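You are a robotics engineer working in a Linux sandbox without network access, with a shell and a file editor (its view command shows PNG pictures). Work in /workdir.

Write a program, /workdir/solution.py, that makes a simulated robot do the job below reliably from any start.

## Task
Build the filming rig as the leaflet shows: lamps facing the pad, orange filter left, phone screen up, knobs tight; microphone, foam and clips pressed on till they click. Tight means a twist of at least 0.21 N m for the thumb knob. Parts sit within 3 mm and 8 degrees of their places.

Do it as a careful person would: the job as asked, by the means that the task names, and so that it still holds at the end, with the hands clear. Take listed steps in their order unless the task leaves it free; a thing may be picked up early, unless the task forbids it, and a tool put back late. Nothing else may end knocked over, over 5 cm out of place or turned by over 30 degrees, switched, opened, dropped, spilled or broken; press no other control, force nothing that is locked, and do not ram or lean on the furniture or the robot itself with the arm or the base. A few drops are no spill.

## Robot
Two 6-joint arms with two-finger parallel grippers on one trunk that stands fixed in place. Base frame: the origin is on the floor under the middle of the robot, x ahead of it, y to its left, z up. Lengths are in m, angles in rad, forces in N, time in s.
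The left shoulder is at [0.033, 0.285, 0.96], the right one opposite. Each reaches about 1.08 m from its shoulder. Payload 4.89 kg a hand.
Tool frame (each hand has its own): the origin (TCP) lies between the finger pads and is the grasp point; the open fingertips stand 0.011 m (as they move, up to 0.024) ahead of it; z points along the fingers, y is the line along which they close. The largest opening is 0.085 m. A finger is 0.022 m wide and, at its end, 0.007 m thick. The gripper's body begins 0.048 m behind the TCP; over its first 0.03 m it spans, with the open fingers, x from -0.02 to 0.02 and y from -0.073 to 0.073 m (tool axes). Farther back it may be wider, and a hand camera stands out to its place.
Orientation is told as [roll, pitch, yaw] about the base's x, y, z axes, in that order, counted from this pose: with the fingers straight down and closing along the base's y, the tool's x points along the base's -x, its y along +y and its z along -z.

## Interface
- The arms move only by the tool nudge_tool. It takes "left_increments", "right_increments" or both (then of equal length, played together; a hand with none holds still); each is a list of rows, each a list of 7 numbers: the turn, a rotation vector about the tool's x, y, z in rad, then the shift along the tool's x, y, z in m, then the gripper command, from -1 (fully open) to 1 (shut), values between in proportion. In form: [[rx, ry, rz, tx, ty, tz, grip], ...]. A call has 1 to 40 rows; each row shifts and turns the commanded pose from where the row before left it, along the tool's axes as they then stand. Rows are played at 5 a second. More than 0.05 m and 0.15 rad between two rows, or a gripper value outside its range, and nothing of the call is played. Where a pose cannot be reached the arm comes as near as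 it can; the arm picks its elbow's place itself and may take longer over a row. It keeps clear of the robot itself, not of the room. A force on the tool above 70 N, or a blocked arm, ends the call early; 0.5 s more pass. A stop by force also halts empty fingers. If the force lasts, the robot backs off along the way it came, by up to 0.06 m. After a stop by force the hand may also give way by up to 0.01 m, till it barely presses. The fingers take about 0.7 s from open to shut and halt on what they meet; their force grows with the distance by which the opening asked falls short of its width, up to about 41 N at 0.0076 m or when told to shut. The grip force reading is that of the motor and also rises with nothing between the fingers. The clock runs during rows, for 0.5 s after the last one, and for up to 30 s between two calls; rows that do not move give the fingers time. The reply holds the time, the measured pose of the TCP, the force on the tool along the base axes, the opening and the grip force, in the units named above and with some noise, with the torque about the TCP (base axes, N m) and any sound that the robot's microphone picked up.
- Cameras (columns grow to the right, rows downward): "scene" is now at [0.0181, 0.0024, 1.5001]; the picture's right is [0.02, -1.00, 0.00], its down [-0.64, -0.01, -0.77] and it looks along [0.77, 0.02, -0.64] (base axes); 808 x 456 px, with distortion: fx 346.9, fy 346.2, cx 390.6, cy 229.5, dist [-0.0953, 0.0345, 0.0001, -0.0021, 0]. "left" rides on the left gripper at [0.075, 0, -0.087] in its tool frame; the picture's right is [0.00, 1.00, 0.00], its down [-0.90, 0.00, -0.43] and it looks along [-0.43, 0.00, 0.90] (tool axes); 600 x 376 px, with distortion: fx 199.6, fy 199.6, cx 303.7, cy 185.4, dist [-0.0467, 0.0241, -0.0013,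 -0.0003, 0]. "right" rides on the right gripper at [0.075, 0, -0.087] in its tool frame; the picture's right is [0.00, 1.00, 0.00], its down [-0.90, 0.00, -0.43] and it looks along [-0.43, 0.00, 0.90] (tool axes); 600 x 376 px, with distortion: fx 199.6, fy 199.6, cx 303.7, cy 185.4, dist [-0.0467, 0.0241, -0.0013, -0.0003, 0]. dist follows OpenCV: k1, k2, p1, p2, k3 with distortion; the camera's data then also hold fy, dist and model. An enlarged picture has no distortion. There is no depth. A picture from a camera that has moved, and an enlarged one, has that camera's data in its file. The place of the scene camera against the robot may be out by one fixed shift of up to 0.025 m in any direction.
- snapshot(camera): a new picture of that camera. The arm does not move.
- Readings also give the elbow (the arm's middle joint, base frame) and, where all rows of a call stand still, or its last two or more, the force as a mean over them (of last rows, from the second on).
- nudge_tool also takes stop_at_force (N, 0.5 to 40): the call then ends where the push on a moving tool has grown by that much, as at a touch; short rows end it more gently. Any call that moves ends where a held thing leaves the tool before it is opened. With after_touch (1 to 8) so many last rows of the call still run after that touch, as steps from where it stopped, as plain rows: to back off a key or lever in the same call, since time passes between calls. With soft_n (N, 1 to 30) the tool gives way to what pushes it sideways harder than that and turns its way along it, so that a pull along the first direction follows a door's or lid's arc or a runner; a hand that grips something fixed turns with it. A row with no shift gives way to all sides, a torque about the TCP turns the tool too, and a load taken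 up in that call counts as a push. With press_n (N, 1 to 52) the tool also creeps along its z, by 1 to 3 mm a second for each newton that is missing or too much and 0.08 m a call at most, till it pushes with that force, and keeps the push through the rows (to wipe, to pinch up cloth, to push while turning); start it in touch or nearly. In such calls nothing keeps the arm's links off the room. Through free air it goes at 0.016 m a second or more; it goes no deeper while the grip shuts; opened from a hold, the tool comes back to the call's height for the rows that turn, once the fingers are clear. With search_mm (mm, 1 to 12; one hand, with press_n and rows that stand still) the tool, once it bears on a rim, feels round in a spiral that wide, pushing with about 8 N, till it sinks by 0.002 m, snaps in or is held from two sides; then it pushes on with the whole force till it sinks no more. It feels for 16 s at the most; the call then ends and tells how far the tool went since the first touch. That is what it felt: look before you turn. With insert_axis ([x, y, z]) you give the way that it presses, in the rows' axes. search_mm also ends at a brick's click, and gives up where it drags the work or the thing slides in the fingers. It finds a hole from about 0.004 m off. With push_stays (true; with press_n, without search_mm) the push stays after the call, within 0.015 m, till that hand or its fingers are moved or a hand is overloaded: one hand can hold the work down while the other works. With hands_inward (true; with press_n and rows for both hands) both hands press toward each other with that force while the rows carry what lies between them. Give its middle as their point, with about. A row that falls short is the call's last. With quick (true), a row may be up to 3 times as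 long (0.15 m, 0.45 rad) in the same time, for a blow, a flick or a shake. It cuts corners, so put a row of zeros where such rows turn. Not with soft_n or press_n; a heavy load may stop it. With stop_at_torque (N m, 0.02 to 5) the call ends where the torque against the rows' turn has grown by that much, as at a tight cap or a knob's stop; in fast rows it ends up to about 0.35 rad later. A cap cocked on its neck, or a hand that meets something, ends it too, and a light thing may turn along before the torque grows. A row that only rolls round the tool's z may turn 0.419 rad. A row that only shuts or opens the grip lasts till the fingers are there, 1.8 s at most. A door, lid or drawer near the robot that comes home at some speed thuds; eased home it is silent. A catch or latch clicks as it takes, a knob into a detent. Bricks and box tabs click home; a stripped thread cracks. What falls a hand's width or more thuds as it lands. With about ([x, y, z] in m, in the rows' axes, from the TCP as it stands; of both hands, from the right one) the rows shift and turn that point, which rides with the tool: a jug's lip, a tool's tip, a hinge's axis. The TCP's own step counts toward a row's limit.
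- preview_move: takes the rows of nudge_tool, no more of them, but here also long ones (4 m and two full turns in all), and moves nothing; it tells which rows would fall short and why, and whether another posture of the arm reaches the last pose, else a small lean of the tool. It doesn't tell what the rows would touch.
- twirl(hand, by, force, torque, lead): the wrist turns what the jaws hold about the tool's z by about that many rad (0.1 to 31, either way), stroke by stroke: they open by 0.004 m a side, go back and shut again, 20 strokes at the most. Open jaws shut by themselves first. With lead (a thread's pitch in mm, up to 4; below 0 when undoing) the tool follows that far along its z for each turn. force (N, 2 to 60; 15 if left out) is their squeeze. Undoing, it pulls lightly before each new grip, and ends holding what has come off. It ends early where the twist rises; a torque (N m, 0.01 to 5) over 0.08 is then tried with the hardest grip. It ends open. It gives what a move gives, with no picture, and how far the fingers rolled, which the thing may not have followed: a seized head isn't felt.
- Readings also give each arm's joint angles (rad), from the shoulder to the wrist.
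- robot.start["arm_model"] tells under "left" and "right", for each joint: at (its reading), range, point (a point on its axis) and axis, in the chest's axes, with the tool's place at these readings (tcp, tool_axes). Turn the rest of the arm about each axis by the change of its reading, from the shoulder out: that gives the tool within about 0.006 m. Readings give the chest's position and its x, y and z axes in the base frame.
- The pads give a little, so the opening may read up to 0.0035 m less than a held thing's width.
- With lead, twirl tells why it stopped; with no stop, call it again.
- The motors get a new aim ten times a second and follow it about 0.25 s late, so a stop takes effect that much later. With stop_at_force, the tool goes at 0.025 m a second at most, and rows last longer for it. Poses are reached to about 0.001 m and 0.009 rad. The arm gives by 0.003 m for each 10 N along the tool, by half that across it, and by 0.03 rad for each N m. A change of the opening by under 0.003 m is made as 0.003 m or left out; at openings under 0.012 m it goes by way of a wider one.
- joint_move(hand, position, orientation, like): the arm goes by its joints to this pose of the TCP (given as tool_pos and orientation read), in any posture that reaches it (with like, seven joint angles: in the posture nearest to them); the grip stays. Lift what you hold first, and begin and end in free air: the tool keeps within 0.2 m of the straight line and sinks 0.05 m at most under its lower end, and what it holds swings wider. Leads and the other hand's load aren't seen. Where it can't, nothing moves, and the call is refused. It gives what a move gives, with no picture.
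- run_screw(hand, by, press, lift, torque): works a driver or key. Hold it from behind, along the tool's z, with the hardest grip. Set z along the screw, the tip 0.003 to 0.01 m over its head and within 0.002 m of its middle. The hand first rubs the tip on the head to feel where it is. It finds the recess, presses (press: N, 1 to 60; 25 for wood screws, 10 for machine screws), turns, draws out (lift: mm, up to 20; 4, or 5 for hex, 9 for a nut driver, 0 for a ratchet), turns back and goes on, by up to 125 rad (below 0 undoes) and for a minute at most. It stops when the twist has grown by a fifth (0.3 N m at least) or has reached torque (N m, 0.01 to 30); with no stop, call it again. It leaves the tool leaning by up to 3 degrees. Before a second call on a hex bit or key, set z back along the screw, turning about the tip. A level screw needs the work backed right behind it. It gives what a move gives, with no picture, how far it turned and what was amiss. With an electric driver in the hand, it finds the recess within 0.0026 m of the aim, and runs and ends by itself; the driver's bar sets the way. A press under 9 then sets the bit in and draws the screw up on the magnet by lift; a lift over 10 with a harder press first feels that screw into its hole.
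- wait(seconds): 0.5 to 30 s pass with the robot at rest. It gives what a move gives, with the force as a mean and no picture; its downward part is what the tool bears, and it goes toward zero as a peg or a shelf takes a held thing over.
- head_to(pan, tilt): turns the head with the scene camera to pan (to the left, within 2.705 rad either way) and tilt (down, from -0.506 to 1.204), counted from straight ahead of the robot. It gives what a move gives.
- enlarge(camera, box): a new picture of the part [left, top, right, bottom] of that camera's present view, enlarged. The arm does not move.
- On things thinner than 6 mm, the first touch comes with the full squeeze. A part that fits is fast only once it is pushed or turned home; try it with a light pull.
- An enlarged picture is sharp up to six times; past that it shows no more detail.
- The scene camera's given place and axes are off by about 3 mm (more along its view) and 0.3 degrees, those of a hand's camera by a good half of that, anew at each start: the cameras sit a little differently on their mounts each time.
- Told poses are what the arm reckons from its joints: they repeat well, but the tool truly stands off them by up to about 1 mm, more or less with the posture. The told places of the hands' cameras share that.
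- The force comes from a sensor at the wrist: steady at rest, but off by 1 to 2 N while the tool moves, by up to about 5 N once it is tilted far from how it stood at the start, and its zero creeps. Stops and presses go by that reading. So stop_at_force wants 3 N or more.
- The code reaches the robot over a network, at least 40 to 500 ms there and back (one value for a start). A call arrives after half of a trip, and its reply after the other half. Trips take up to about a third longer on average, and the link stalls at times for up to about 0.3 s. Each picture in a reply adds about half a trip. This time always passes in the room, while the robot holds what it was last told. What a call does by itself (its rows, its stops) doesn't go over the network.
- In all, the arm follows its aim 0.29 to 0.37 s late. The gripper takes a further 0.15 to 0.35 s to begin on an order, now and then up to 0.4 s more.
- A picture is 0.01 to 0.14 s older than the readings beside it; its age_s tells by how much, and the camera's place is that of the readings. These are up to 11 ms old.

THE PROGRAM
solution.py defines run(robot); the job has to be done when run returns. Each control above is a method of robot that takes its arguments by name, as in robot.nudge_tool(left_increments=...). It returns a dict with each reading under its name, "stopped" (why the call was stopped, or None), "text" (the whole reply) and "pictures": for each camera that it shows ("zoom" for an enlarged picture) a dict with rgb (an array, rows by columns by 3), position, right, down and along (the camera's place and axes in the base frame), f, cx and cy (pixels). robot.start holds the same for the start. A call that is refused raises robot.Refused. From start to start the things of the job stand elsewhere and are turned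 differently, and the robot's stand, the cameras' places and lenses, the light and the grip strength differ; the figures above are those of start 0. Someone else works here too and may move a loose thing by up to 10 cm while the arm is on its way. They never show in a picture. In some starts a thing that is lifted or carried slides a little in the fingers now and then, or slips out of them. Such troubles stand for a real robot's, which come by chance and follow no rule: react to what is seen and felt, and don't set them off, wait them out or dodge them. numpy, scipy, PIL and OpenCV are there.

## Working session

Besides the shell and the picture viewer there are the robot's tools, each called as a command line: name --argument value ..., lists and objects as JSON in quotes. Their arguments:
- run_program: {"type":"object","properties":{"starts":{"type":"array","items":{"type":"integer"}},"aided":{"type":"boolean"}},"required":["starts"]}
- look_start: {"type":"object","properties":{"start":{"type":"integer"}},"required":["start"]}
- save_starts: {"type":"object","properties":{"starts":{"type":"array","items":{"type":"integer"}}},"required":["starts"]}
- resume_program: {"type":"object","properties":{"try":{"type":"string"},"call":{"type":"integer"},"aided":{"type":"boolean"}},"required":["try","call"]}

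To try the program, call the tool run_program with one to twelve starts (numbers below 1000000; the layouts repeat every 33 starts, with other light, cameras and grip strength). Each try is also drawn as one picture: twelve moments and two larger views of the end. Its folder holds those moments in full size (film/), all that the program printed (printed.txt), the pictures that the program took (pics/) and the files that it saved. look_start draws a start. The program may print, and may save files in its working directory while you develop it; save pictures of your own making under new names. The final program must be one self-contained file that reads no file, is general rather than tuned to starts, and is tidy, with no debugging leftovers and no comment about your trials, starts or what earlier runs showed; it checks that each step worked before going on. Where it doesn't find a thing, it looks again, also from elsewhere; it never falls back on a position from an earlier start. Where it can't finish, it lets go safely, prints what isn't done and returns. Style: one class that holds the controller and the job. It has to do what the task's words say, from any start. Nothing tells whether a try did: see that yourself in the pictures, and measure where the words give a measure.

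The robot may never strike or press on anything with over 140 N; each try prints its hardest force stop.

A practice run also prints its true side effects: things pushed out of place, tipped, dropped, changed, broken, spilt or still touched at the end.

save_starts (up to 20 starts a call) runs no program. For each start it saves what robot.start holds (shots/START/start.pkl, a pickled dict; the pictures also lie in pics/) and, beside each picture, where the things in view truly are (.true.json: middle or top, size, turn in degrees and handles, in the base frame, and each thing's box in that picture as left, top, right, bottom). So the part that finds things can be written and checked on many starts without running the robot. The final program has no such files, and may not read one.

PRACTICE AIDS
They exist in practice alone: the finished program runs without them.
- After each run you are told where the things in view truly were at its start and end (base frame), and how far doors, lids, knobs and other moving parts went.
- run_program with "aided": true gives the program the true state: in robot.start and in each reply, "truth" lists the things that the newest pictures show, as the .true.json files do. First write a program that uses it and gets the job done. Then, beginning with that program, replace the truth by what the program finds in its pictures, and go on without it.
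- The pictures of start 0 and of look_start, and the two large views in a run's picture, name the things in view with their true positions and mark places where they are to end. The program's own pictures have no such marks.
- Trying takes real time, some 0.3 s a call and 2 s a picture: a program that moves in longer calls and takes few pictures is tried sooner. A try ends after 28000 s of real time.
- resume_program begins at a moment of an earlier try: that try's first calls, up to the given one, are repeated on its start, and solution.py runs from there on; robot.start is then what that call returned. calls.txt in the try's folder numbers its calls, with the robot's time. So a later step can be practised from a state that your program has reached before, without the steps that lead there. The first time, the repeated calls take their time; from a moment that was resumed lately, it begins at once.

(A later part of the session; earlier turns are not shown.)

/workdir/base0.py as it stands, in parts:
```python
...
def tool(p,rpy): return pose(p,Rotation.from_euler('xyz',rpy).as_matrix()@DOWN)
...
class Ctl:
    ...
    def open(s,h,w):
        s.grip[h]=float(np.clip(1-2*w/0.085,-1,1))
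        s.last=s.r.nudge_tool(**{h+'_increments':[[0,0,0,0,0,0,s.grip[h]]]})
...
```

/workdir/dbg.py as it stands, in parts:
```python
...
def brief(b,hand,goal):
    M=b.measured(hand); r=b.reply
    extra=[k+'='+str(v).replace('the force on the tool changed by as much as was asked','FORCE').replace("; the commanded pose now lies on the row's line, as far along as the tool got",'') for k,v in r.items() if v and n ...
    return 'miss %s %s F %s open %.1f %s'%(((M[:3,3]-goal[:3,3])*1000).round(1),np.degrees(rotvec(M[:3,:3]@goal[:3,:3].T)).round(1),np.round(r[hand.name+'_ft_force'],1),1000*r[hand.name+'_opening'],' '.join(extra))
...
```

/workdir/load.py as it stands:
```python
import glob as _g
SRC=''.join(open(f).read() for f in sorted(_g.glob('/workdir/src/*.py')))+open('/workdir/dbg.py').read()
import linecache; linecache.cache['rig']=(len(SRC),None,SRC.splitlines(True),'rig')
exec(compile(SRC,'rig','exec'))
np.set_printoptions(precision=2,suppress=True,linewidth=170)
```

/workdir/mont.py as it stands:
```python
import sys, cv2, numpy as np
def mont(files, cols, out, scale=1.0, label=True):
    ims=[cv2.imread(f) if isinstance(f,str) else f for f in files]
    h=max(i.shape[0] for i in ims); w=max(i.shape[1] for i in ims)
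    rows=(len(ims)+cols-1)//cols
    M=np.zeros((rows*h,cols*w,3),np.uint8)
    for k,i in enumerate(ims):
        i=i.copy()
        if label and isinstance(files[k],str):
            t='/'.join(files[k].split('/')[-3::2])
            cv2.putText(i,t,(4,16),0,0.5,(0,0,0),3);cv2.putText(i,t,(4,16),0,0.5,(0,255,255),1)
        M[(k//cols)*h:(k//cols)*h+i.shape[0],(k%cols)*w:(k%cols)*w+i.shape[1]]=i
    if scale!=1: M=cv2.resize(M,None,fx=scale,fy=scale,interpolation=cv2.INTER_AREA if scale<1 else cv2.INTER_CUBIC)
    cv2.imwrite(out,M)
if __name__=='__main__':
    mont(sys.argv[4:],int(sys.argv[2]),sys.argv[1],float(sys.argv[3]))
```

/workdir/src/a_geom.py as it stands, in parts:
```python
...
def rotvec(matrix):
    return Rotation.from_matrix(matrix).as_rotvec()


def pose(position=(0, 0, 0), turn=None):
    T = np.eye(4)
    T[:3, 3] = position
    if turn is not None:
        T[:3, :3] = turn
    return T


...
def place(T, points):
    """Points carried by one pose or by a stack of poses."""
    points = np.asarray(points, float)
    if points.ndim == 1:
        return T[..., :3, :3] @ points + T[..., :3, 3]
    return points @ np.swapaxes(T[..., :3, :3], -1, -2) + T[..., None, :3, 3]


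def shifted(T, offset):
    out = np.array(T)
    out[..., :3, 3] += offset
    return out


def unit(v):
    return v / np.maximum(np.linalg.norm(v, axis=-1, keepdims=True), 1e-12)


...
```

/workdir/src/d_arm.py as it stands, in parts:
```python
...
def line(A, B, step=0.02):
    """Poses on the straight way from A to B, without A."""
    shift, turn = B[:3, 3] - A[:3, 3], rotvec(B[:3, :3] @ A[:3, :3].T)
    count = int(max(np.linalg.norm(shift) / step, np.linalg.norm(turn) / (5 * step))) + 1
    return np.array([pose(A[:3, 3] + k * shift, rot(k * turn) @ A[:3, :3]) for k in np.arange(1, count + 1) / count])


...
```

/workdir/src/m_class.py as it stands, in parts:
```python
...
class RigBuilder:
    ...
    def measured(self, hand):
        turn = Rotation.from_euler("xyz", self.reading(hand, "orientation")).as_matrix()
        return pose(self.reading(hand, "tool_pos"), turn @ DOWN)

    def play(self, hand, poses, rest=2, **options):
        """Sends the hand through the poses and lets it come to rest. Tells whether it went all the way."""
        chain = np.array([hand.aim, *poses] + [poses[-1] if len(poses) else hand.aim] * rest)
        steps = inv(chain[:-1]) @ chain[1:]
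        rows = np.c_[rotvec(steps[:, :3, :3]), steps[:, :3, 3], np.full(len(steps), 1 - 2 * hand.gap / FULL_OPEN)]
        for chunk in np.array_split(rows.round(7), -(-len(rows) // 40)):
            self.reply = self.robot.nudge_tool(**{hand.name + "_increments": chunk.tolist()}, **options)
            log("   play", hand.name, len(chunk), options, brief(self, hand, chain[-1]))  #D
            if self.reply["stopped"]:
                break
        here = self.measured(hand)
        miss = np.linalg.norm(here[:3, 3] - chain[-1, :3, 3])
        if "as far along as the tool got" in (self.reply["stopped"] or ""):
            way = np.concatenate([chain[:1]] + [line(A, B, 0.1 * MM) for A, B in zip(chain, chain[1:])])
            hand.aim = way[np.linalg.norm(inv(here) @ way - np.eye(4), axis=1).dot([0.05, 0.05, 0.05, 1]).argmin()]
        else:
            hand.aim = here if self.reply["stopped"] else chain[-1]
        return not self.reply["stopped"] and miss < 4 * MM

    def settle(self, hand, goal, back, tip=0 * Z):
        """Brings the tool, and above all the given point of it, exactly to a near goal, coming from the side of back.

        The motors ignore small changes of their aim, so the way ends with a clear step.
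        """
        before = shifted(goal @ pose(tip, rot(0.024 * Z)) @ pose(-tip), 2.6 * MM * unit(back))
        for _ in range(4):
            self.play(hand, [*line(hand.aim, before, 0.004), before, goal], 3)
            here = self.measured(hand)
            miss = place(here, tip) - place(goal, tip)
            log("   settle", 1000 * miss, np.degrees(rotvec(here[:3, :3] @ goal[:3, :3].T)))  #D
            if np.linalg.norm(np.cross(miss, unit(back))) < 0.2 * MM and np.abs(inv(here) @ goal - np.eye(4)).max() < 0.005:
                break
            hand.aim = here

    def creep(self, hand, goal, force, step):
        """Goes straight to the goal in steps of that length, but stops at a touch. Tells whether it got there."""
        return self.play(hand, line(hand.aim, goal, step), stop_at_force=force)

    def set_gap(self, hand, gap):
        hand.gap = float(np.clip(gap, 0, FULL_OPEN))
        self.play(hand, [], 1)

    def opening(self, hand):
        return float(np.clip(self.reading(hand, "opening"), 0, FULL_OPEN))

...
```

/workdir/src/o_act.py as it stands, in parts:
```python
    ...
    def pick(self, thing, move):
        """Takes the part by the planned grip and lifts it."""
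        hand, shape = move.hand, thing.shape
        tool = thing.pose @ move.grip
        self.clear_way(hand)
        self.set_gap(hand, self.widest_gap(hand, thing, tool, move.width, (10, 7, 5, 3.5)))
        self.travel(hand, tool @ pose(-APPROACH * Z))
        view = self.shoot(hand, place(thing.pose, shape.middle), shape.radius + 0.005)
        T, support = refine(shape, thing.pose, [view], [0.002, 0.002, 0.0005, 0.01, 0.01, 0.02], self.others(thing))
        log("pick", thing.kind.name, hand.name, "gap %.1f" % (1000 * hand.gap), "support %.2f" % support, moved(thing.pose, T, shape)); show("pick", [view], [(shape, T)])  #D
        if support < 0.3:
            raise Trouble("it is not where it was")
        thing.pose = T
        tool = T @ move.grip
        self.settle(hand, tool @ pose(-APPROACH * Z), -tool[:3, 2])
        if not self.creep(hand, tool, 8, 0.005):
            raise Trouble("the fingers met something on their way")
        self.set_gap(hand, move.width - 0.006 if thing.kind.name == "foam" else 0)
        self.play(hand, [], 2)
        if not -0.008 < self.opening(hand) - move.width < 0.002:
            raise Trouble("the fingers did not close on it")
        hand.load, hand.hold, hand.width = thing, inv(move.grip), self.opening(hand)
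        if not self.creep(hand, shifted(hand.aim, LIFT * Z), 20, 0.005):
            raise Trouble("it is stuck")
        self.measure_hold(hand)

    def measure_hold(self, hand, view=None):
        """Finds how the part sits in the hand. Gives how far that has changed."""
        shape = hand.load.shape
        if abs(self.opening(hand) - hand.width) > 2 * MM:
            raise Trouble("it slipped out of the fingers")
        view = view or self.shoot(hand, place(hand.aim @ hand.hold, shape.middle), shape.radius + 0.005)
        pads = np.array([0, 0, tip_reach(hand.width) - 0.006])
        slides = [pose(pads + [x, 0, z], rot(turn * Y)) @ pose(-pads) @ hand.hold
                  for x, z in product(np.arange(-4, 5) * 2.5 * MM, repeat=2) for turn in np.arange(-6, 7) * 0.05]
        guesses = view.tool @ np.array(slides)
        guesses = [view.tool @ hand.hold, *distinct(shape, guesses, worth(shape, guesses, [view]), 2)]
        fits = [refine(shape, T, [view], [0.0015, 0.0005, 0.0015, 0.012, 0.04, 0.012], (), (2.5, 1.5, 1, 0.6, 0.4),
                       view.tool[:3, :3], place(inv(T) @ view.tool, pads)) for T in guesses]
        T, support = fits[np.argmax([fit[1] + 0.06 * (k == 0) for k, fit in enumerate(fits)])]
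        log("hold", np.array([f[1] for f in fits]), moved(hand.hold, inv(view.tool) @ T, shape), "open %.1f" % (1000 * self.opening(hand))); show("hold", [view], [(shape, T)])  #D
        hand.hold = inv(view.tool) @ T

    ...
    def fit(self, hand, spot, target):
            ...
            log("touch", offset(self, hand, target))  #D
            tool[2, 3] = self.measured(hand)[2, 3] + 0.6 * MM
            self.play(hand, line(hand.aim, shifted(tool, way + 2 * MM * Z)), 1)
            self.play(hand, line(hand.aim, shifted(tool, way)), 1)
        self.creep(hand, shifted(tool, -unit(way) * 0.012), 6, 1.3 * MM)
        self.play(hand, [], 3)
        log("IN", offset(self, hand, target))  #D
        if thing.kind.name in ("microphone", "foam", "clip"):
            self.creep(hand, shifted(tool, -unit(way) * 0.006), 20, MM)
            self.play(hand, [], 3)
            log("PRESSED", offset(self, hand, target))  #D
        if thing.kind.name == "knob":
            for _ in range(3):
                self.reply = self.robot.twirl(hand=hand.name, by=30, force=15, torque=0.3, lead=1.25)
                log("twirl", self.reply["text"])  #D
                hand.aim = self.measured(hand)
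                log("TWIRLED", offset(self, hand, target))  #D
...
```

```bash
cd /workdir && cat > tmp/ana.py <<'E'
import sys; sys.path.insert(0,'/workdir')
from load import *
base,D=pickle.load(open('tmp/exp.pkl','rb'))
aim=base.copy(); C=base.copy(); out={}
for t in 'ABCDEF':
    for T,M,q in D[t]:
        chain=np.array([aim,*line(aim,T,.0013 if t=='F' else .02)]); st=inv(chain[:-1])@chain[1:]
        for s in st: C=C@pose(s[:3,3].round(4),rot(rotvec(s[:3,:3]).round(4)))
        aim=T; out.setdefault(t,[]).append((C,M,np.array(q)))
for t in 'ABCDEF':
    e=np.array([np.r_[(M[:3,3]-C[:3,3]),rotvec(M[:3,:3]@C[:3,:3].T)]*1000 for C,M,q in out[t]])
    print(t,'mean',e.mean(0),'sd',e.std(0),'\n   min',e.min(0),'max',e.max(0))
for t in 'BF':
    for C,M,q in out[t]: print(C[:3,3]*1000,M[:3,3]*1000,(M[:3,3]-C[:3,3])*1000,q)
P=np.array([M[:3,3] for C,M,q in out['C']+out['A'][::4]+out['B'][::3]+out['F']])*1000
for name,R in (('base',np.eye(3)),('tool',base[:3,:3])):
  for k in range(3):
    qs=np.arange(.5,1.6,.002); s=np.abs(np.exp(2j*np.pi*(P@R)[:,k][None]/qs[:,None]).mean(1)); print(name,k,qs[s.argmax()].round(3),s.max().round(2))
E
python tmp/ana.py
```

```text
A mean [-0.31  0.4   0.04  2.78 -0.53 -3.  ] sd [0.28 0.13 0.12 0.   0.   0.  ] 
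   min [-0.74  0.14 -0.1   2.78 -0.53 -3.  ] max [ 0.3   0.57  0.2   2.78 -0.53 -3.  ]
B mean [ 0.02  0.15  0.71  2.78 -0.53 -3.  ] sd [0.27 0.27 0.57 0.   0.   0.  ] 
   min [-0.48 -0.33  0.1   2.78 -0.53 -3.  ] max [ 0.54  0.57  2.    2.78 -0.53 -3.  ]
C mean [-0.22  0.2   1.8   2.78 -0.53 -3.  ] sd [0.28 0.25 0.25 0.   0.   0.  ] 
   min [-0.67 -0.27  1.3   2.78 -0.53 -3.  ] max [ 0.35  0.69  2.3   2.78 -0.53 -3.  ]
D mean [-0.55 -0.01  2.12 -0.24 -1.24 -1.49] sd [0.12 0.13 0.1  2.65 2.78 1.97] 
   min [-0.77 -0.27  2.   -4.06 -5.75 -5.01] max [-0.37  0.13  2.3   5.6   4.97  1.5 ]
E mean [-0.26  0.27  2.03  1.44 -1.38  0.43] sd [0.26 0.21 0.13 2.21 2.06 2.36] 
   min [-0.77 -0.47  1.8  -2.37 -4.96 -3.62] max [0.23 0.63 2.3  6.25 3.99 5.32]
F mean [-0.28  0.49  1.82  1.56 -4.27  4.73] sd [0.12 0.14 0.18 0.   0.   0.  ] 
   min [-0.47  0.16  1.5   1.56 -4.27  4.73] max [-0.07  0.64  2.1   1.56 -4.27  4.73]
[754.21 150.58 950.  ] [754.  151.1 950.1] [-0.21  0.52  0.1 ] [0.19 0.64 0.   1.2  1.85 1.57 0.79]
[754.01 150.69 950.  ] [754.  151.1 950.1] [-0.01  0.41  0.1 ] [0.19 0.64 0.   1.2  1.85 1.57 0.79]
[753.82 150.79 950.  ] [754.  151.1 950.1] [0.18 0.31 0.1 ] [0.19 0.64 0.   1.2  1.85 1.57 0.79]
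[753.62 150.9  950.  ] [753.3 151.  950.2] [-0.32  0.1   0.2 ] [0.19 0.64 0.   1.21 1.85 1.57 0.79]
[753.43 151.01 950.  ] [753.2 151.  950.2] [-0.23 -0.01  0.2 ] [0.19 0.64 0.   1.21 1.85 1.57 0.79]
[753.23 151.12 950.  ] [753.3 151.  950.2] [ 0.07 -0.12  0.2 ] [0.19 0.64 0.   1.21 1.85 1.57 0.79]
[753.04 151.23 950.  ] [753.2 151.8 950.1] [0.16 0.57 0.1 ] [0.19 0.64 0.   1.21 1.85 1.57 0.79]
[752.84 151.34 950.  ] [753.1 151.8 950.1] [0.26 0.46 0.1 ] [0.19 0.64 0.   1.21 1.85 1.57 0.79]
[752.65 151.45 950.  ] [752.6 152.  950.6] [-0.05  0.55  0.6 ] [0.19 0.64 0.   1.21 1.85 1.57 0.79]
[752.45 151.55 950.  ] [752.6 151.9 950.6] [0.15 0.35 0.6 ] [0.19 0.64 0.   1.21 1.85 1.57 0.79]
[752.25 151.66 950.  ] [752.6 151.9 950.6] [0.35 0.24 0.6 ] [0.19 0.64 0.   1.21 1.85 1.57 0.79]
[752.06 151.77 950.1 ] [752.6 151.9 950.6] [0.54 0.13 0.5 ] [0.19 0.64 0.   1.21 1.85 1.57 0.79]
[751.86 151.88 950.1 ] [751.8 151.8 951.4] [-0.06 -0.08  1.3 ] [0.19 0.64 0.   1.21 1.85 1.57 0.79]
[751.67 151.99 950.1 ] [751.8 151.8 951.3] [ 0.13 -0.19  1.2 ] [0.19 0.64 0.   1.21 1.85 1.57 0.79]
[751.47 152.1  950.1 ] [751.7 152.3 951.3] [0.23 0.2  1.2 ] [0.19 0.64 0.   1.22 1.85 1.57 0.79]
[751.28 152.21 950.1 ] [751.7 152.3 951.3] [0.42 0.09 1.2 ] [0.19 0.64 0.   1.22 1.85 1.57 0.79]
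[751.08 152.32 950.1 ] [750.6 152.2 951.4] [-0.48 -0.12  1.3 ] [0.19 0.64 0.   1.22 1.85 1.57 0.79]
[750.89 152.42 950.1 ] [750.6 152.2 951.4] [-0.29 -0.22  1.3 ] [0.19 0.64 0.   1.22 1.85 1.57 0.79]
[750.69 152.53 950.1 ] [750.6 152.2 951.4] [-0.09 -0.33  1.3 ] [0.19 0.64 0.   1.22 1.85 1.57 0.79]
[750.5  152.64 950.1 ] [750.2 152.7 952.1] [-0.3   0.06  2.  ] [0.19 0.63 0.   1.22 1.85 1.57 0.79]
[749.27 151.07 949.2 ] [748.8 151.6 951.2] [-0.47  0.53  2.  ] [0.19 0.63 0.   1.23 1.86 1.57 0.79]
[749.27 151.07 945.2 ] [749.  151.7 947. ] [-0.27  0.63  1.8 ] [0.19 0.63 0.   1.23 1.87 1.57 0.79]
[749.27 151.07 941.2 ] [749.1 151.7 943.1] [-0.17  0.63  1.9 ] [0.19 0.64 0.   1.24 1.88 1.57 0.79]
[749.27 151.06 937.2 ] [748.8 151.6 938.7] [-0.47  0.54  1.5 ] [0.19 0.64 0.   1.25 1.89 1.57 0.79]
[749.27 151.06 933.2 ] [748.8 151.7 935.2] [-0.47  0.64  2.  ] [0.19 0.64 0.   1.25 1.9  1.57 0.79]
[749.27 151.05 929.2 ] [749.  151.5 930.9] [-0.27  0.45  1.7 ] [0.19 0.65 0.   1.26 1.9  1.57 0.79]
[749.27 151.05 925.2 ] [749.  151.4 926.8] [-0.27  0.35  1.6 ] [0.19 0.65 0.   1.26 1.91 1.57 0.79]
[749.27 151.05 921.2 ] [749.1 151.6 922.8] [-0.17  0.55  1.6 ] [0.19 0.65 0.   1.27 1.92 1.57 0.79]
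[749.27 151.04 917.2 ] [749.  151.2 919. ] [-0.27  0.16  1.8 ] [0.19 0.65 0.   1.27 1.93 1.57 0.79]
[749.27 151.04 913.2 ] [749.2 151.4 915. ] [-0.07  0.36  1.8 ] [0.19 0.66 0.   1.28 1.94 1.57 0.79]
[749.27 151.04 909.2 ] [749.  151.6 911.2] [-0.27  0.56  2.  ] [0.19 0.66 0.   1.28 1.95 1.57 0.79]
[749.27 151.03 905.2 ] [749.1 151.5 907.3] [-0.17  0.47  2.1 ] [0.19 0.67 0.   1.29 1.96 1.57 0.79]
base 0 0.888 0.34
base 1 0.642 0.21
base 2 0.618 0.34
tool 0 1.598 0.39
tool 1 1.084 0.27
tool 2 0.618 0.34
```

```bash
cd /workdir && cat >> tmp/ana.py <<'E'
print('-----')
for t,sl in (('C',slice(0,3)),('E',slice(3,6))):
    c=np.array([np.r_[C[:3,3],rotvec(C[:3,:3]@base[:3,:3].T)]*1000 for C,M,q in out[t]])[:,sl]; m=np.array([np.r_[M[:3,3],rotvec(M[:3,:3]@base[:3,:3].T)]*1000 for C,M,q in out[t]])[:,sl]
    e=m-c; e-=e.mean(0); d=unit(np.diff(c,axis=0))
    print(t,'along',np.sum(e[1:]*d,1).mean(),np.sum(e[1:]*d,1).std(),'auto',[np.corrcoef(e[1:,k],e[:-1,k])[0,1].round(2) for k in range(3)])
    print(np.corrcoef(e.T))
    # lattice search over directions
    rng=np.random.default_rng(0); q0=.8 if t=='C' else 8
    K=unit(rng.normal(size=(400000,3)))/rng.uniform(.55*q0,1.6*q0,(400000,1))
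    for nm,v in (('meas',m),('err~cmd',None)):
        if v is not None: s=np.abs(np.exp(2j*np.pi*(K@v.T)).mean(1))
        else: s=np.abs((np.exp(2j*np.pi*(K@c.T))*(unit(K)@e.T)).mean(1))/e.std()
        for i in np.argsort(-s)[:4]: print(nm,s[i].round(2),unit(K[i]),(1/np.linalg.norm(K[i])).round(3))
E
python tmp/ana.py | sed -n '/-----/,$p'
```

```text
-----
C along -0.04175665127821814 0.26227553353340555 auto [np.float64(-0.13), np.float64(-0.25), np.float64(-0.03)]
[[ 1.   -0.2   0.32]
 [-0.2   1.    0.05]
 [ 0.32  0.05  1.  ]]
meas 0.56 [ 0.58 -0.27 -0.76] 0.964
meas 0.55 [-0.02 -0.81  0.58] 0.856
meas 0.55 [-0.59  0.27  0.76] 0.966
meas 0.54 [-0.57  0.27  0.77] 0.965
err~cmd 0.58 [-0.94  0.32  0.15] 0.504
err~cmd 0.57 [-0.94  0.31  0.15] 0.498
err~cmd 0.54 [-0.7   0.29 -0.65] 0.65
err~cmd 0.53 [ 0.92 -0.37 -0.14] 0.522
E along -1.1166673855651845 1.9245134477425494 auto [np.float64(0.05), np.float64(0.06), np.float64(-0.02)]
[[1.   0.27 0.06]
 [0.27 1.   0.12]
 [0.06 0.12 1.  ]]
meas 0.54 [ 0.5  -0.78  0.38] 4.953
meas 0.53 [ 0.19 -0.8   0.57] 6.712
meas 0.53 [-0.5   0.79 -0.37] 4.912
meas 0.53 [-0.17  0.79 -0.59] 6.758
err~cmd 0.57 [-0.92 -0.38 -0.06] 9.762
err~cmd 0.56 [0.93 0.37 0.05] 9.795
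err~cmd 0.56 [0.92 0.4  0.05] 10.026
err~cmd 0.56 [0.92 0.38 0.06] 10.133
```

```bash
cd /workdir && python - <<'E'
s=open('src/m_class.py').read()
old=s[s.index("    def play("):s.index("    def creep(")]
new='''    def play(self, hand, poses, rest=2, **options):
        """Sends the hand through the poses and lets it come to rest. Tells whether it went all the way.

        The robot takes rows to four decimals, so each row makes up for the rounding of those before it.
        """
        chain, rows = [hand.aim], []
        for T in poses:
            step = inv(chain[-1]) @ T
            rows.append(np.r_[rotvec(step[:3, :3]), step[:3, 3]].round(4))
            chain.append(chain[-1] @ pose(rows[-1][3:], rot(rows[-1][:3])))
        rows = np.c_[rows + [np.zeros(6)] * rest, np.full(len(rows) + rest, 1 - 2 * hand.gap / FULL_OPEN)]
        for chunk in np.array_split(rows, -(-len(rows) // 40)):
            self.reply = self.robot.nudge_tool(**{hand.name + "_increments": chunk.tolist()}, **options)
            log("   play", hand.name, len(chunk), options, brief(self, hand, chain[-1]))  #D
            if self.reply["stopped"]:
                break
        here = self.measured(hand)
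        if "as far along as the tool got" in (self.reply["stopped"] or ""):
            way = np.concatenate([chain[:1]] + [line(A, B, 0.1 * MM) for A, B in zip(chain, chain[1:])])
            hand.aim = way[np.linalg.norm(inv(here) @ way - np.eye(4), axis=1).dot([0.05, 0.05, 0.05, 1]).argmin()]
        else:
            hand.aim = here if self.reply["stopped"] else chain[-1]
        return not self.reply["stopped"] and np.linalg.norm(here[:3, 3] - chain[-1][:3, 3]) < 4 * MM

    def settle(self, hand, goal, back, tip=0 * Z, within=0.2 * MM):
        """Brings the given point of the tool exactly onto the line that leads back from a near goal.

        Each move ends a little off in a way of its own, so it is repeated till one ends well.
        """
        self.play(hand, line(hand.aim, goal, 0.004), 3)
        for number in range(10):
            miss = place(self.measured(hand), tip) - place(goal, tip)
            miss -= unit(back) * (miss @ unit(back))
            log("   settle", 1000 * miss)  #D
            if np.linalg.norm(miss) < within * (1 + 0.1 * number):
                break
            aim = shifted(hand.aim, -miss * (1 if np.linalg.norm(miss) > 0.6 * MM else 0.4))
            self.play(hand, [shifted(aim, 1.2 * MM * (unit(back) - unit(miss))), aim], 3)

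'''
s=s.replace(old,new)
open('src/m_class.py','w').write(s)
s=open('src/o_act.py').read()
s=s.replace("self.settle(hand, tool @ pose(-APPROACH * Z), -tool[:3, 2])","self.settle(hand, tool @ pose(-APPROACH * Z), -tool[:3, 2], within=0.45 * MM)")
s=s.replace("move.width - 0.006 if","move.width - 0.0025 if")
s=s.replace("if abs(self.opening(hand) - hand.width) > 2 * MM:","if self.opening(hand) < hand.width - 2 * MM:")
s=s.replace('''            self.creep(hand, shifted(tool, -unit(way) * 0.006), 20, MM)''','''            self.set_gap(hand, 0)
            self.creep(hand, shifted(hand.aim, -unit(way) * 0.02), 20, MM)''')
open('src/o_act.py','w').write(s)
E
```

```text
(no output)
```

resume_program --try "012_start15" --call 87

```text
start 15: the program ran to its end; ended at 623 s after 172 calls; force stops 0; side effects: none; picture: runs/016_start15/film.png
truly, at the start (base frame, m): rig base middle [0.798, 0.137, 0.76], turned 175.0 degrees; linen stage pad middle [0.862, 0.456, 0.754], turned -84.0 degrees; shoe lamp middle [0.648, 0.325, 0.772], turned 147.0 degrees; lamp battery middle [0.635, 0.435, 0.767], turned 135.0 degrees; orange lamp filter middle [0.74, 0.431, 0.774], turned -86.0 degrees; rig upright middle [0.9, 0.356, 0.834], turned -86.0 degrees; shoe lamp middle [0.67, -0.128, 0.772], turned 121.0 degrees; lamp battery middle [0.76, -0.096, 0.767], turned -83.0 degrees; blue lamp filter middle [0.76, -0.141, 0.774], turned -87.0 degrees; rig upright middle [0.91, -0.047, 0.834], turned -87.0 degrees; phone bridge middle [0.705, 0.538, 0.754], turned -173.0 degrees; phone middle [0.751, -0.246, 0.76], turned 3.0 degrees; microphone middle [0.911, -0.237, 0.792], turned -87.0 degrees; foam windshield middle [0.676, -0.057, 0.765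], turned 135.0 degrees; thumb knob middle [0.734, 0.342, 0.757], turned 34.0 degrees; phone clip middle [0.807, 0.331, 0.753], turned -18.0 degrees
truly, at the end (base frame, m): rig base middle [0.798, 0.137, 0.76], turned 175.0 degrees; linen stage pad middle [0.798, 0.147, 0.756], turned -5.0 degrees; shoe lamp middle [0.719, 0.213, 0.774], turned -5.0 degrees; lamp battery middle [0.713, 0.214, 0.794], turned -5.0 degrees; orange lamp filter middle [0.74, 0.431, 0.774], turned -86.0 degrees; rig upright middle [0.9, 0.356, 0.834], turned -86.0 degrees; shoe lamp middle [0.887, 0.198, 0.774], turned 175.0 degrees; lamp battery middle [0.893, 0.198, 0.794], turned -5.0 degrees; blue lamp filter middle [0.76, -0.141, 0.774], turned -87.0 degrees; rig upright middle [0.91, -0.047, 0.834], turned -87.0 degrees; phone bridge middle [0.705, 0.538, 0.754], turned -173.0 degrees; phone middle [0.751, -0.246, 0.76], turned 3.0 degrees; microphone middle [0.737, 0.078, 0.794], turned 91.0 degrees; foam windshield middle [0.735, 0.069, 0.847], turned -78.0 degrees; thumb knob middle [0.734, 0.342, 0.757], turned 34.0 degrees; phone clip middle [0.807, 0.331, 0.753], turned -18.0 degrees
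lf.clear_way(hand)
    ~~~~~~~~~~~~~~^^^^^^
  File "rig", line 1058, in clear_way
    self.follow(other, PARKED[other.name])
    ~~~~~~~~~~~^^^^^^^^^^^^^^^^^^^^^^^^^^^
  File "rig", line 1070, in follow
    raise Trouble("the arm was held up on its way")
load.Trouble: the arm was held up on its way
```

```bash
cd /workdir && cat > lg.sh <<'E'
#!/bin/bash
# lg.sh RUN [from] [to]: main lines of a log (plays only when stopped / heard)
f=$(ls logs/$1*.log | head -1)
awk -v a=${2:-0} -v b=${3:-99999} '$1+0>=a && $1+0<=b || $1+0==0' $f | grep -v "   settle\|HEARD" | awk '!/   play/ || /stopped=|heard=/' | cut -c1-${W:-210}
E
chmod +x lg.sh; ./lg.sh 016; grep -c settle logs/016*; tail -22 logs/016* | head -5 | cut -c1-300
```

```text
  87     0 ==== checkpoint foam real 5 cpu 5
  91   233 inspect foam share 0.95 support 1.00 d [ 0.  -0.5 -0.4] r [ 0.  -0.2  1.2] at [676. -57. 765.] up [ 0. -0.  1.] low 747.6
  91   233 PLAN foam 0.44 left 1 tilt [0.21 1.43] w 0.03
  95   249 pick foam left gap 50.0 support 1.00 d [ 0.1 -1.2 -0. ] r [-0.  0.  0.]
 102   263 hold [0.42 0.79 0.6 ] d [-2.9 -0.   9.8] r [ 0.   2.7 -0. ] open 27.2
 104   271 hold [0.43 0.76 0.55] d [-0.5  0.1  5.2] r [-0.  -8.4  0. ] open 27.2
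 104   271 host microphone support 0.97 d [-0.  -1.2 -0. ] r [-0.  0. -0.]
 107   277 hold [0.73 0.73 0.63] d [ 0.1 -0.  -0.3] r [-0.   0.2 -0. ] open 27.2
 107   277 host microphone support 0.96 d [ 0.   0.  -0.1] r [ 0.  0. -0.]
 111   290    play left 30 {'stop_at_force': 6} miss [0.7 0.1 4.6] [-0.4 -0.1 -0.1] F [0.1 0.4 0.5] open 28.9 stopped=stopped in row 29 (left hand): FORCE
 112   292 IN off [-0.7  0.4 -6.8] r [ 0.4  0.1 -0.1] F [-0.1 -0.1  0.4]
 114   297    play left 23 {'stop_at_force': 20} miss [ 0.7  0.7 19.5] [-0.5 -0.1 -0.1] F [-0.7  0.3  2.1] open 28.9 stopped=stopped in row 14 (left hand): FORCE
 115   299 PRESSED off [-0.7  0.2 -7.3] r [ 0.4  0.1 -0.1] F [-0.6 -0.1  3. ]
 116   299 hold [0.51 0.55 0.44] d [ 0.7 -0.1 -0.1] r [ 0.   0.9 -0. ] open 28.9
 120   305 RESULT foam 0.00 0.35 d [-0.3  0.6 -6.9] r [ 1.3  0.2 -0.1]
 120   305 ==== checkpoint right lamp real 41 cpu 7
 124   314 inspect lamp share 0.65 support 0.95 d [-0.4 -0.2 -0.6] r [-0.   0.1 -0.1] at [647. 324. 772.] up [0. 0. 1.] low 747.3
 124   314 PLAN right lamp 0.31 left 1 tilt [0.14 0.03] w 0.04
 127   323 pick lamp left gap 59.7 support 0.99 d [ 0.  -0.6  0.2] r [-0.  -0.2  0. ]
 134   338 hold [0.45 0.97 0.58] d [-1.9  0.1 -1.6] r [ 0.1 -0.6  0.1] open 40.1
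 136   346 hold [0.98 0.98 0.39] d [ 0.2 -0.  -0.2] r [ 0.  -0.1 -0.1] open 40.1
 136   346 host base support 0.80 d [-1.3 -1.2  0.1] r [ 0.  -0.  -0.2]
 145   363 hold [0.98 0.98 0.36] d [ 0.  -0.  -0.1] r [ 0.  -0.1 -0. ] open 40.1
 145   363 host base support 0.81 d [-0.4  0.3  0.1] r [-0.  -0.  -0.1]
 157   388    play left 12 {'stop_at_force': 4} miss [ 0.2 -0.   3.5] [-0.5 -0.3  0. ] F [-0.3  0.2  1.7] open 40.1 stopped=stopped in row 8 (left hand): FORCE
 158   390 touch off [ 0.4 23.8  0.6] r [-0.4 -0.4  0. ] F [0.2 0.1 0.9]
 161   395    play left 30 {'stop_at_force': 6} miss [ 5.2 30.7  0.4] [-0.1 -0.5  0. ] F [2.5 1.5 0. ] open 40.1 stopped=stopped in row 8 (left hand): FORCE
 162   397 IN off [ 2.6 19.1  1.6] r [-0.  -0.5  0. ] F [ 2.5  1.1 -0.1]
 163   397 hold [0.98 0.98 0.37] d [ 0.  0. -0.] r [ 0.  0. -0.] open 40.1
 167   403 RESULT right lamp 0.72 0.98 d [ -0.5 -19.1   1.4] r [ 0.1  0.2 -0. ]
 167   403 ==== checkpoint left lamp real 91 cpu 11
 172   419 inspect lamp share 0.61 support 0.95 d [ 0.3 -1.   0.1] r [-0.2  0.1 -0.1] at [ 670. -128.  773.] up [-0.  0.  1.] low 748.1
 172   419 PLAN left lamp 0.31 left 1 tilt [0.22 0.04] w 0.04
 176   435 pick lamp left gap 59.7 support 0.92 d [ 0.1 -0.5 -0.3] r [ 0.  -0.  -0.1]
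 184   451 hold [0.7  0.96 0.67] d [ 0.3 -0.1  4. ] r [-0.3  1.2  0. ] open 40.1
 186   457 hold [0.97 0.97 0.64] d [ 0.1  0.  -0.3] r [-0.1 -0.2  0. ] open 40.1
 186   457 host base support 0.71 d [-0.   0.5 -0. ] r [ 0. -0.  0.]
 191   469    play left 12 {'stop_at_force': 4} miss [ 0.4 -0.8  3.3] [-0.3 -0.3 -0.1] F [ 0.3 -0.1  1.6] open 40.1 stopped=stopped in row 11 (left hand): FORCE
 192   470 touch off [ -0.7 -23.1   0.3] r [ 0.2  0.3 -0.1] F [-0.  -0.   0.7]
 195   475    play left 30 {'stop_at_force': 6} miss [ 4.6 30.6  0.1] [ 0.1 -0.7  0. ] F [0.3 1.5 0.4] open 40.1 stopped=stopped in row 7 (left hand): FORCE
 196   477 IN off [ -2.2 -19.1   1. ] r [-0.2  0.6  0.1] F [ 3.1  1.4 -0.5]
 197   477 hold [0.98 0.98 0.63] d [ 0.1  0.  -0. ] r [ 0.   0.2 -0. ] open 40.1
 201   483 RESULT left lamp 0.81 0.99 d [ -0.3 -18.9   0.5] r [ 0.  -0.1  0.4]
 201   483 ==== checkpoint right battery real 125 cpu 14
 205   492 inspect battery share 0.69 support 0.85 d [ 0.5  0.2 -0.6] r [-0.4  0.  -0.3] at [635. 435. 766.] up [-0.  0.  1.] low 747.3
 205   492 PLAN right battery 0.47 left 1 tilt [0.36 0.23] w 0.01
 208   498 pick battery left gap 30.8 support 0.99 d [-0.6 -0.3  0. ] r [ 0.1  0.  -0.1]
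 217   516 hold [0.89 0.68 0.98] d [ 0.2  0.3 -2.4] r [-0.1 -0.2  0. ] open 11.2
 219   523 hold [0.92 0.92 0.61] d [-0.   0.1 -0.1] r [-0.1  0.5 -0. ] open 11.2
 219   523 host lamp support 0.94 d [ 2.  -0.5 -0.1] r [0.  0.1 0.1]
 223   536    play left 36 {'stop_at_force': 6} miss [ 0.4  0.4 13.9] [-0.3 -0.6  0.1] F [-0.2  0.5  1.9] open 10.9 stopped=stopped in row 27 (left hand): FORCE
 224   538 IN off [0.9 0.1 1.9] r [-0.3 -0.7  0.1] F [-0.1  0.3  1.2]
 225   538 hold [0.59 0.66 0.59] d [ -1.6   0.  -10.5] r [  0. -17.   0.] open 10.9
 229   544 RESULT right battery 0.93 0.71 d [ 0.3 -0.9 12.1] r [-17.4  -0.6  -0.2]
 229   544 ==== checkpoint left battery real 155 cpu 16
 234   559 inspect battery share 0.80 support 0.98 d [-0.2 -0.   0.1] r [-0.2 -0.1  0.2] at [759. -95. 767.] up [-0. -0.  1.] low 748.2
 234   559 PLAN left battery 0.47 left 1 tilt [0.23 0.08] w 0.01
 238   574 pick battery left gap 30.8 support 1.00 d [-0.3 -1.2 -0. ] r [-0.   0.  -0.1]
 244   586 hold [0.96 0.81 0.99] d [0.8 0.2 0.4] r [-0.3 -0.   0.1] open 10.9
 246   592 hold [0.93 0.91 0.93] d [ 0.1 -0.  -0.1] r [-0.1  0.  -0. ] open 10.9
 246   592 host lamp support 0.97 d [ 1.1 -0.3 -0. ] r [-0.  0. -0.]
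 252   608    play left 36 {'stop_at_force': 6} miss [ 0.1 -0.1 15.7] [-0.2 -0.3  0. ] F [ 0.2 -0.2  2. ] open 10.9 stopped=stopped in row 28 (left hand): FORCE
 253   610 IN off [-0.5  0.3  3.8] r [0.2 0.3 0. ] F [ 0.1 -0.   1.5]
 254   610 hold [0.54 0.58 0.74] d [-4.6 -0.   9.5] r [  0.  -16.1  -0. ] open 10.9
 258   616 RESULT left battery 0.97 0.85 d [ 0.2 -4.5 -5.6] r [-15.9   0.7   0.3]
 258   616 ==== checkpoint blue filter real 186 cpu 18
 259   623 Traceback (most recent call last):
  File "rig", line 1510, in run
    b.build()
    ~~~~~~~^^
  File "rig", line 1444, in build
    self.bring(thing, spot)
    ~~~~~~~~~~^^^^^^^^^^^^^
  File "rig", line 1411, in bring
    self.inspect(thing)
    ~~~~~~~~~~~~^^^^^^^
  File "rig", line 1201, in inspect
    views = self.look_around(self.nearest_hand(point), point, shape.radius + 0.015, max(0.19, 2 * shape.radius + 0.03), 2)
  File "rig", line 1190, in look_around
    self.travel(hand, goal)
    ~~~~~~~~~~~^^^^^^^^^^^^
  File "rig", line 1062, in travel
    self.clear_way(hand)
    ~~~~~~~~~~~~~~^^^^^^
  File "rig", line 1058, in clear_way
    self.follow(other, PARKED[other.name])
    ~~~~~~~~~~~^^^^^^^^^^^^^^^^^^^^^^^^^^^
  File "rig", line 1070, in follow
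    raise Trouble("the arm was held up on its way")
load.Trouble: the arm was held up on its way

47
    ~~~~~~~^^
  File "rig", line 1444, in build
    self.bring(thing, spot)
    ~~~~~~~~~~^^^^^^^^^^^^^
  File "rig", line 1411, in bring
```

```bash
cd /workdir && grep -E "^ *(259|258|25[5-7]) " logs/016*| cut -c1-250; cd runs/016_start15/ov; python ../../../mont.py ../../../tmp/a.png 3 1 0102_hold0.jpg 0107_hold0.jpg 0120_result0.jpg 0145_host0.jpg 0167_result0.jpg 0201_result0.jpg 0219_hold0.jpg 0225_hold0.jpg 0229_result0.jpg
```

```text
 255   613    play left 1 {} miss [ 0.5 -0.1  0. ] [-0.2 -0.3  0. ] F [0.2 0.  1.4] open 25.8 
 256   614    play left 2 {} miss [ 0.5 -0.1  0. ] [-0.2 -0.3  0. ] F [0.3 0.1 0.9] open 25.8 
 257   616    play left 6 {} miss [ 0.7 -0.  -0.3] [-0.2 -0.3  0. ] F [ 0.3 -0.1 -0.2] open 25.8 
 258   616 RESULT left battery 0.97 0.85 d [ 0.2 -4.5 -5.6] r [-15.9   0.7   0.3]
 258   616 ==== checkpoint blue filter real 186 cpu 18
 259   623    play left 24 {} miss [-0.9  0.6 -4.2] [-0.4 -0.4 -0.1] F [ 0.5 -0.3  0.6] open 25.8 
 259   623 Traceback (most recent call last):
```

View /workdir/tmp/a.png

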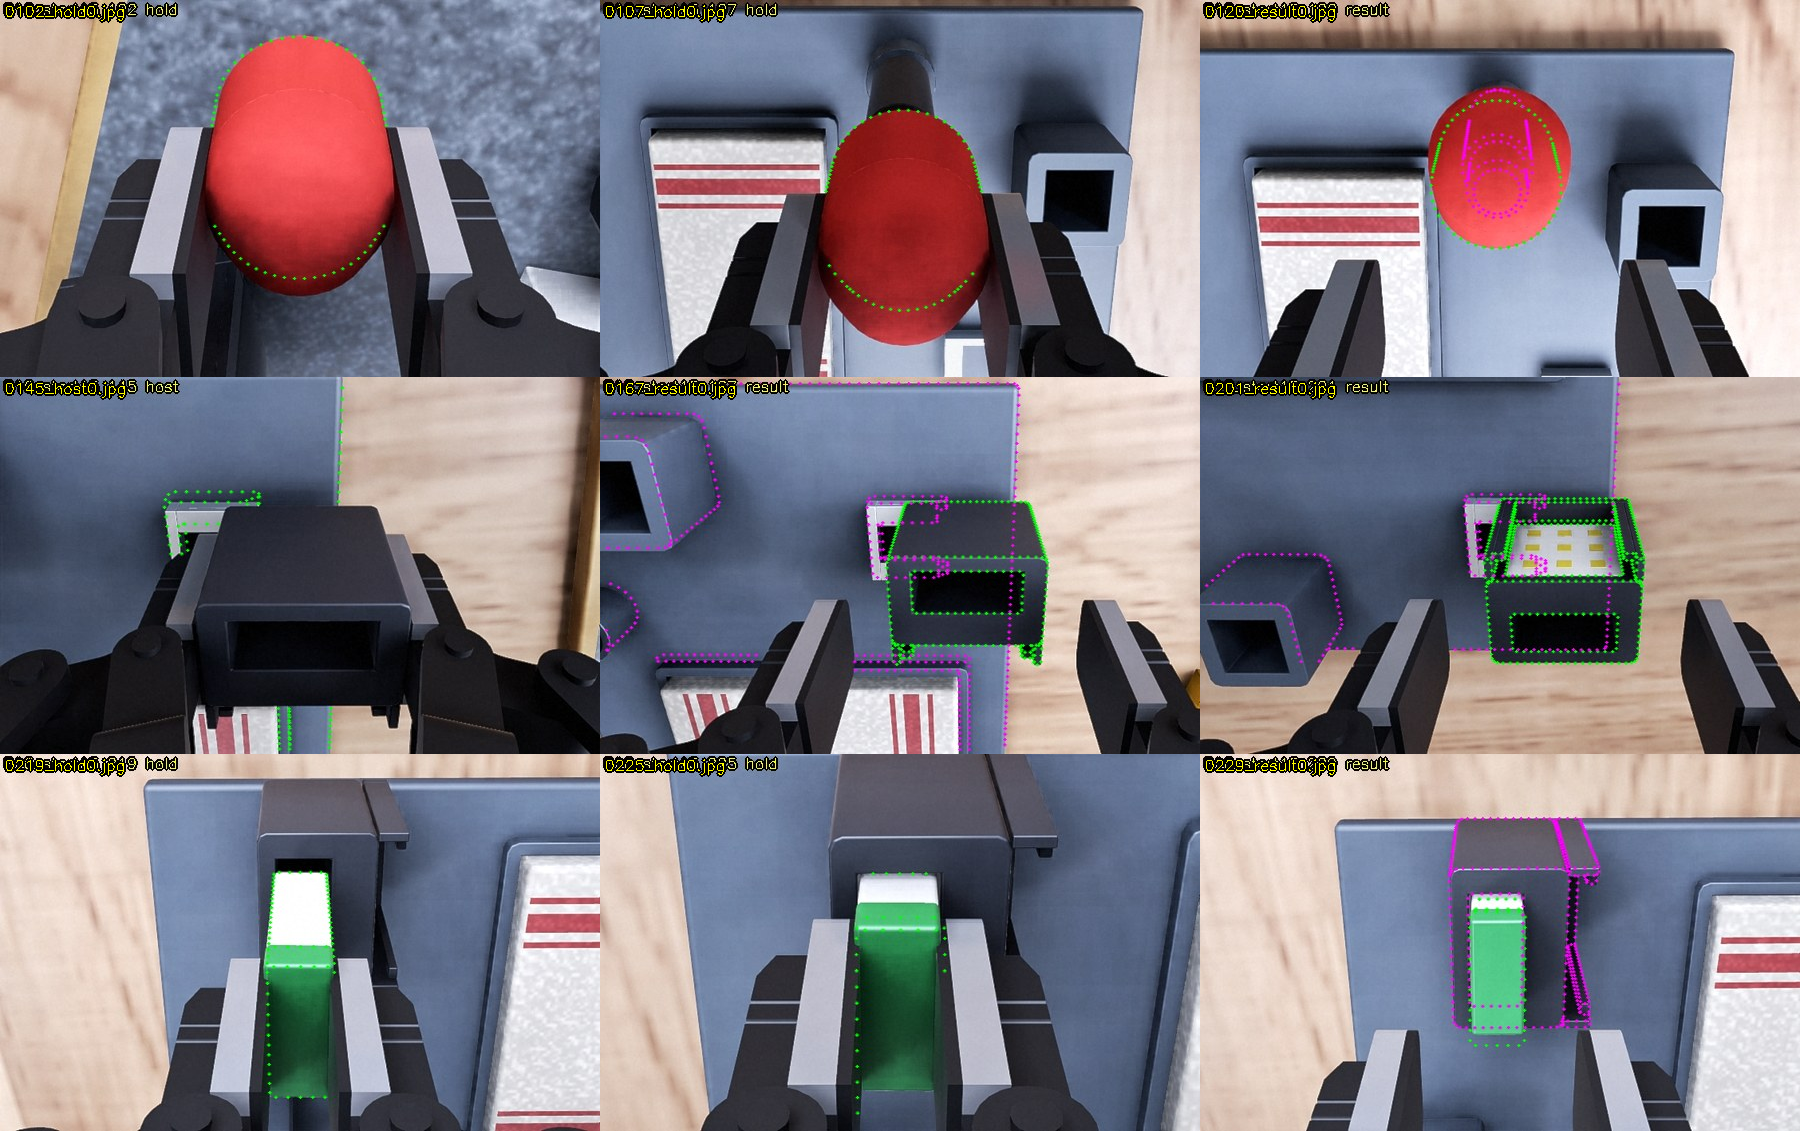

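```bash
cd /workdir && awk '$1>=153 && $1<=167 || $1>=188 && $1<=200' logs/016*| cut -c1-170
```

```text
 153   380    play left 5 {} miss [ 1.1 -0.8 -1.2] [-0.5 -0.3  0. ] F [-0.3  0.1  0. ] open 40.1 
 153   380    settle [ 0.32 -0.13  0.  ]
 154   382    play left 5 {} miss [ 1.3 -0.9 -1.4] [-0.5 -0.3  0. ] F [0.4 0.3 0.3] open 40.1 
 154   382    settle [ 0.42 -0.23  0.  ]
 155   384    play left 5 {} miss [ 0.8 -0.5 -1.7] [-0.5 -0.3  0. ] F [0.2 0.4 0.1] open 40.1 
 155   384    settle [-0.28  0.27  0.  ]
 156   386    play left 5 {} miss [ 1.1 -0.8 -1. ] [-0.5 -0.3  0. ] F [-0.4  0.2 -0.1] open 40.1 
 157   388    play left 12 {'stop_at_force': 4} miss [ 0.2 -0.   3.5] [-0.5 -0.3  0. ] F [-0.3  0.2  1.7] open 40.1 stopped=stopped in row 8 (left hand): FORCE
 158   390    play left 3 {} miss [ 0.6 -0.3  0.1] [-0.5 -0.3  0. ] F [0.2 0.3 1. ] open 40.1 
 158   390 touch off [ 0.4 23.8  0.6] r [-0.4 -0.4  0. ] F [0.2 0.1 0.9]
 159   391    play left 2 {} miss [ 1.3 -0.8  0.4] [-0.5 -0.3  0. ] F [-0.2  0.2  0.1] open 40.1 
 160   393    play left 2 {} miss [ 1.5 -0.9 -0.1] [-0.5 -0.3  0. ] F [0.2 0.2 0. ] open 40.1 
 161   395    play left 30 {'stop_at_force': 6} miss [ 5.2 30.7  0.4] [-0.1 -0.5  0. ] F [2.5 1.5 0. ] open 40.1 stopped=stopped in row 8 (left hand): FORCE
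 162   397    play left 3 {} miss [ 2.3 -0.1  0.4] [-0.1 -0.5  0. ] F [ 2.4  1.3 -0.1] open 40.1 
 162   397 IN off [ 2.6 19.1  1.6] r [-0.  -0.5  0. ] F [ 2.5  1.1 -0.1]
 163   397 hold [0.98 0.98 0.37] d [ 0.  0. -0.] r [ 0.  0. -0.] open 40.1
 164   399    play left 1 {} miss [ 1.1 -0.3  0.2] [-0.7 -0.1 -0. ] F [-0.1  0.3  0.1] open 55.8 
 165   401    play left 2 {} miss [ 1.2 -0.3  0.2] [-0.7 -0.1 -0. ] F [0.  0.2 0.3] open 55.8 
 166   403    play left 6 {} miss [ 0.6 -0.2 -0.3] [-0.7 -0.1 -0. ] F [0.2 0.6 0.2] open 55.8 
 167   403 RESULT right lamp 0.72 0.98 d [ -0.5 -19.1   1.4] r [ 0.1  0.2 -0. ]
 167   403 ==== checkpoint left lamp real 91 cpu 11
 188   462    play left 5 {} miss [ 0.9 -0.8  0.5] [-0.3 -0.3 -0.1] F [0.1 0.3 0.1] open 40.1 
 188   462    settle [-0.15  0.34  0.  ]
 189   464    play left 5 {} miss [ 0.8 -0.6  0.4] [-0.3 -0.3 -0.1] F [0.1 0.2 0.1] open 40.1 
 189   464    settle [-0.15  0.44  0.  ]
 190   466    play left 5 {} miss [ 0.9 -1.   0.8] [-0.3 -0.3 -0.1] F [-0.1  0.8  0. ] open 40.1 
 190   466    settle [ 0.05 -0.16  0.  ]
 191   469    play left 12 {'stop_at_force': 4} miss [ 0.4 -0.8  3.3] [-0.3 -0.3 -0.1] F [ 0.3 -0.1  1.6] open 40.1 stopped=stopped in row 11 (left hand): FORCE
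 192   470    play left 3 {} miss [ 0.8 -1.1  0.2] [-0.3 -0.3 -0.1] F [0.3 0.1 0.6] open 40.1 
 192   470 touch off [ -0.7 -23.1   0.3] r [ 0.2  0.3 -0.1] F [-0.  -0.   0.7]
 193   472    play left 2 {} miss [ 0.4 -0.7  0.4] [-0.3 -0.3 -0.1] F [-0.1  0.1 -0.1] open 40.1 
 194   473    play left 2 {} miss [ 0.3 -0.8  0.4] [-0.3 -0.3 -0.1] F [-0.2  0.3  0.1] open 40.1 
 195   475    play left 30 {'stop_at_force': 6} miss [ 4.6 30.6  0.1] [ 0.1 -0.7  0. ] F [0.3 1.5 0.4] open 40.1 stopped=stopped in row 7 (left hand): FORCE
 196   477    play left 3 {} miss [ 1.8 -0.1  0.1] [ 0.1 -0.6  0.1] F [ 2.9  1.6 -0.7] open 40.1 
 196   477 IN off [ -2.2 -19.1   1. ] r [-0.2  0.6  0.1] F [ 3.1  1.4 -0.5]
 197   477 hold [0.98 0.98 0.63] d [ 0.1  0.  -0. ] r [ 0.   0.2 -0. ] open 40.1
 198   479    play left 1 {} miss [ 1.1 -0.2  0.1] [-0.1 -0.   0.2] F [-0.4  0.4  0.6] open 55.1 
 199   481    play left 2 {} miss [ 1.2 -0.2  0.1] [-0.1 -0.1  0.2] F [-0.2  0.7  0.7] open 55.1 
 200   483    play left 6 {} miss [ 0.7 -0.3  0.4] [-0.1 -0.1  0.2] F [0.3 0.5 0.5] open 55.1 
```

```bash
cd /workdir && python mont.py tmp/a.png 2 1 tmp/c2_shoeL.png tmp/c2_lamp.png; python -c "
from PIL import Image; print(Image.open('/workdir/tmp/a.png').size)"
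```

```text
(3600, 1131)
```

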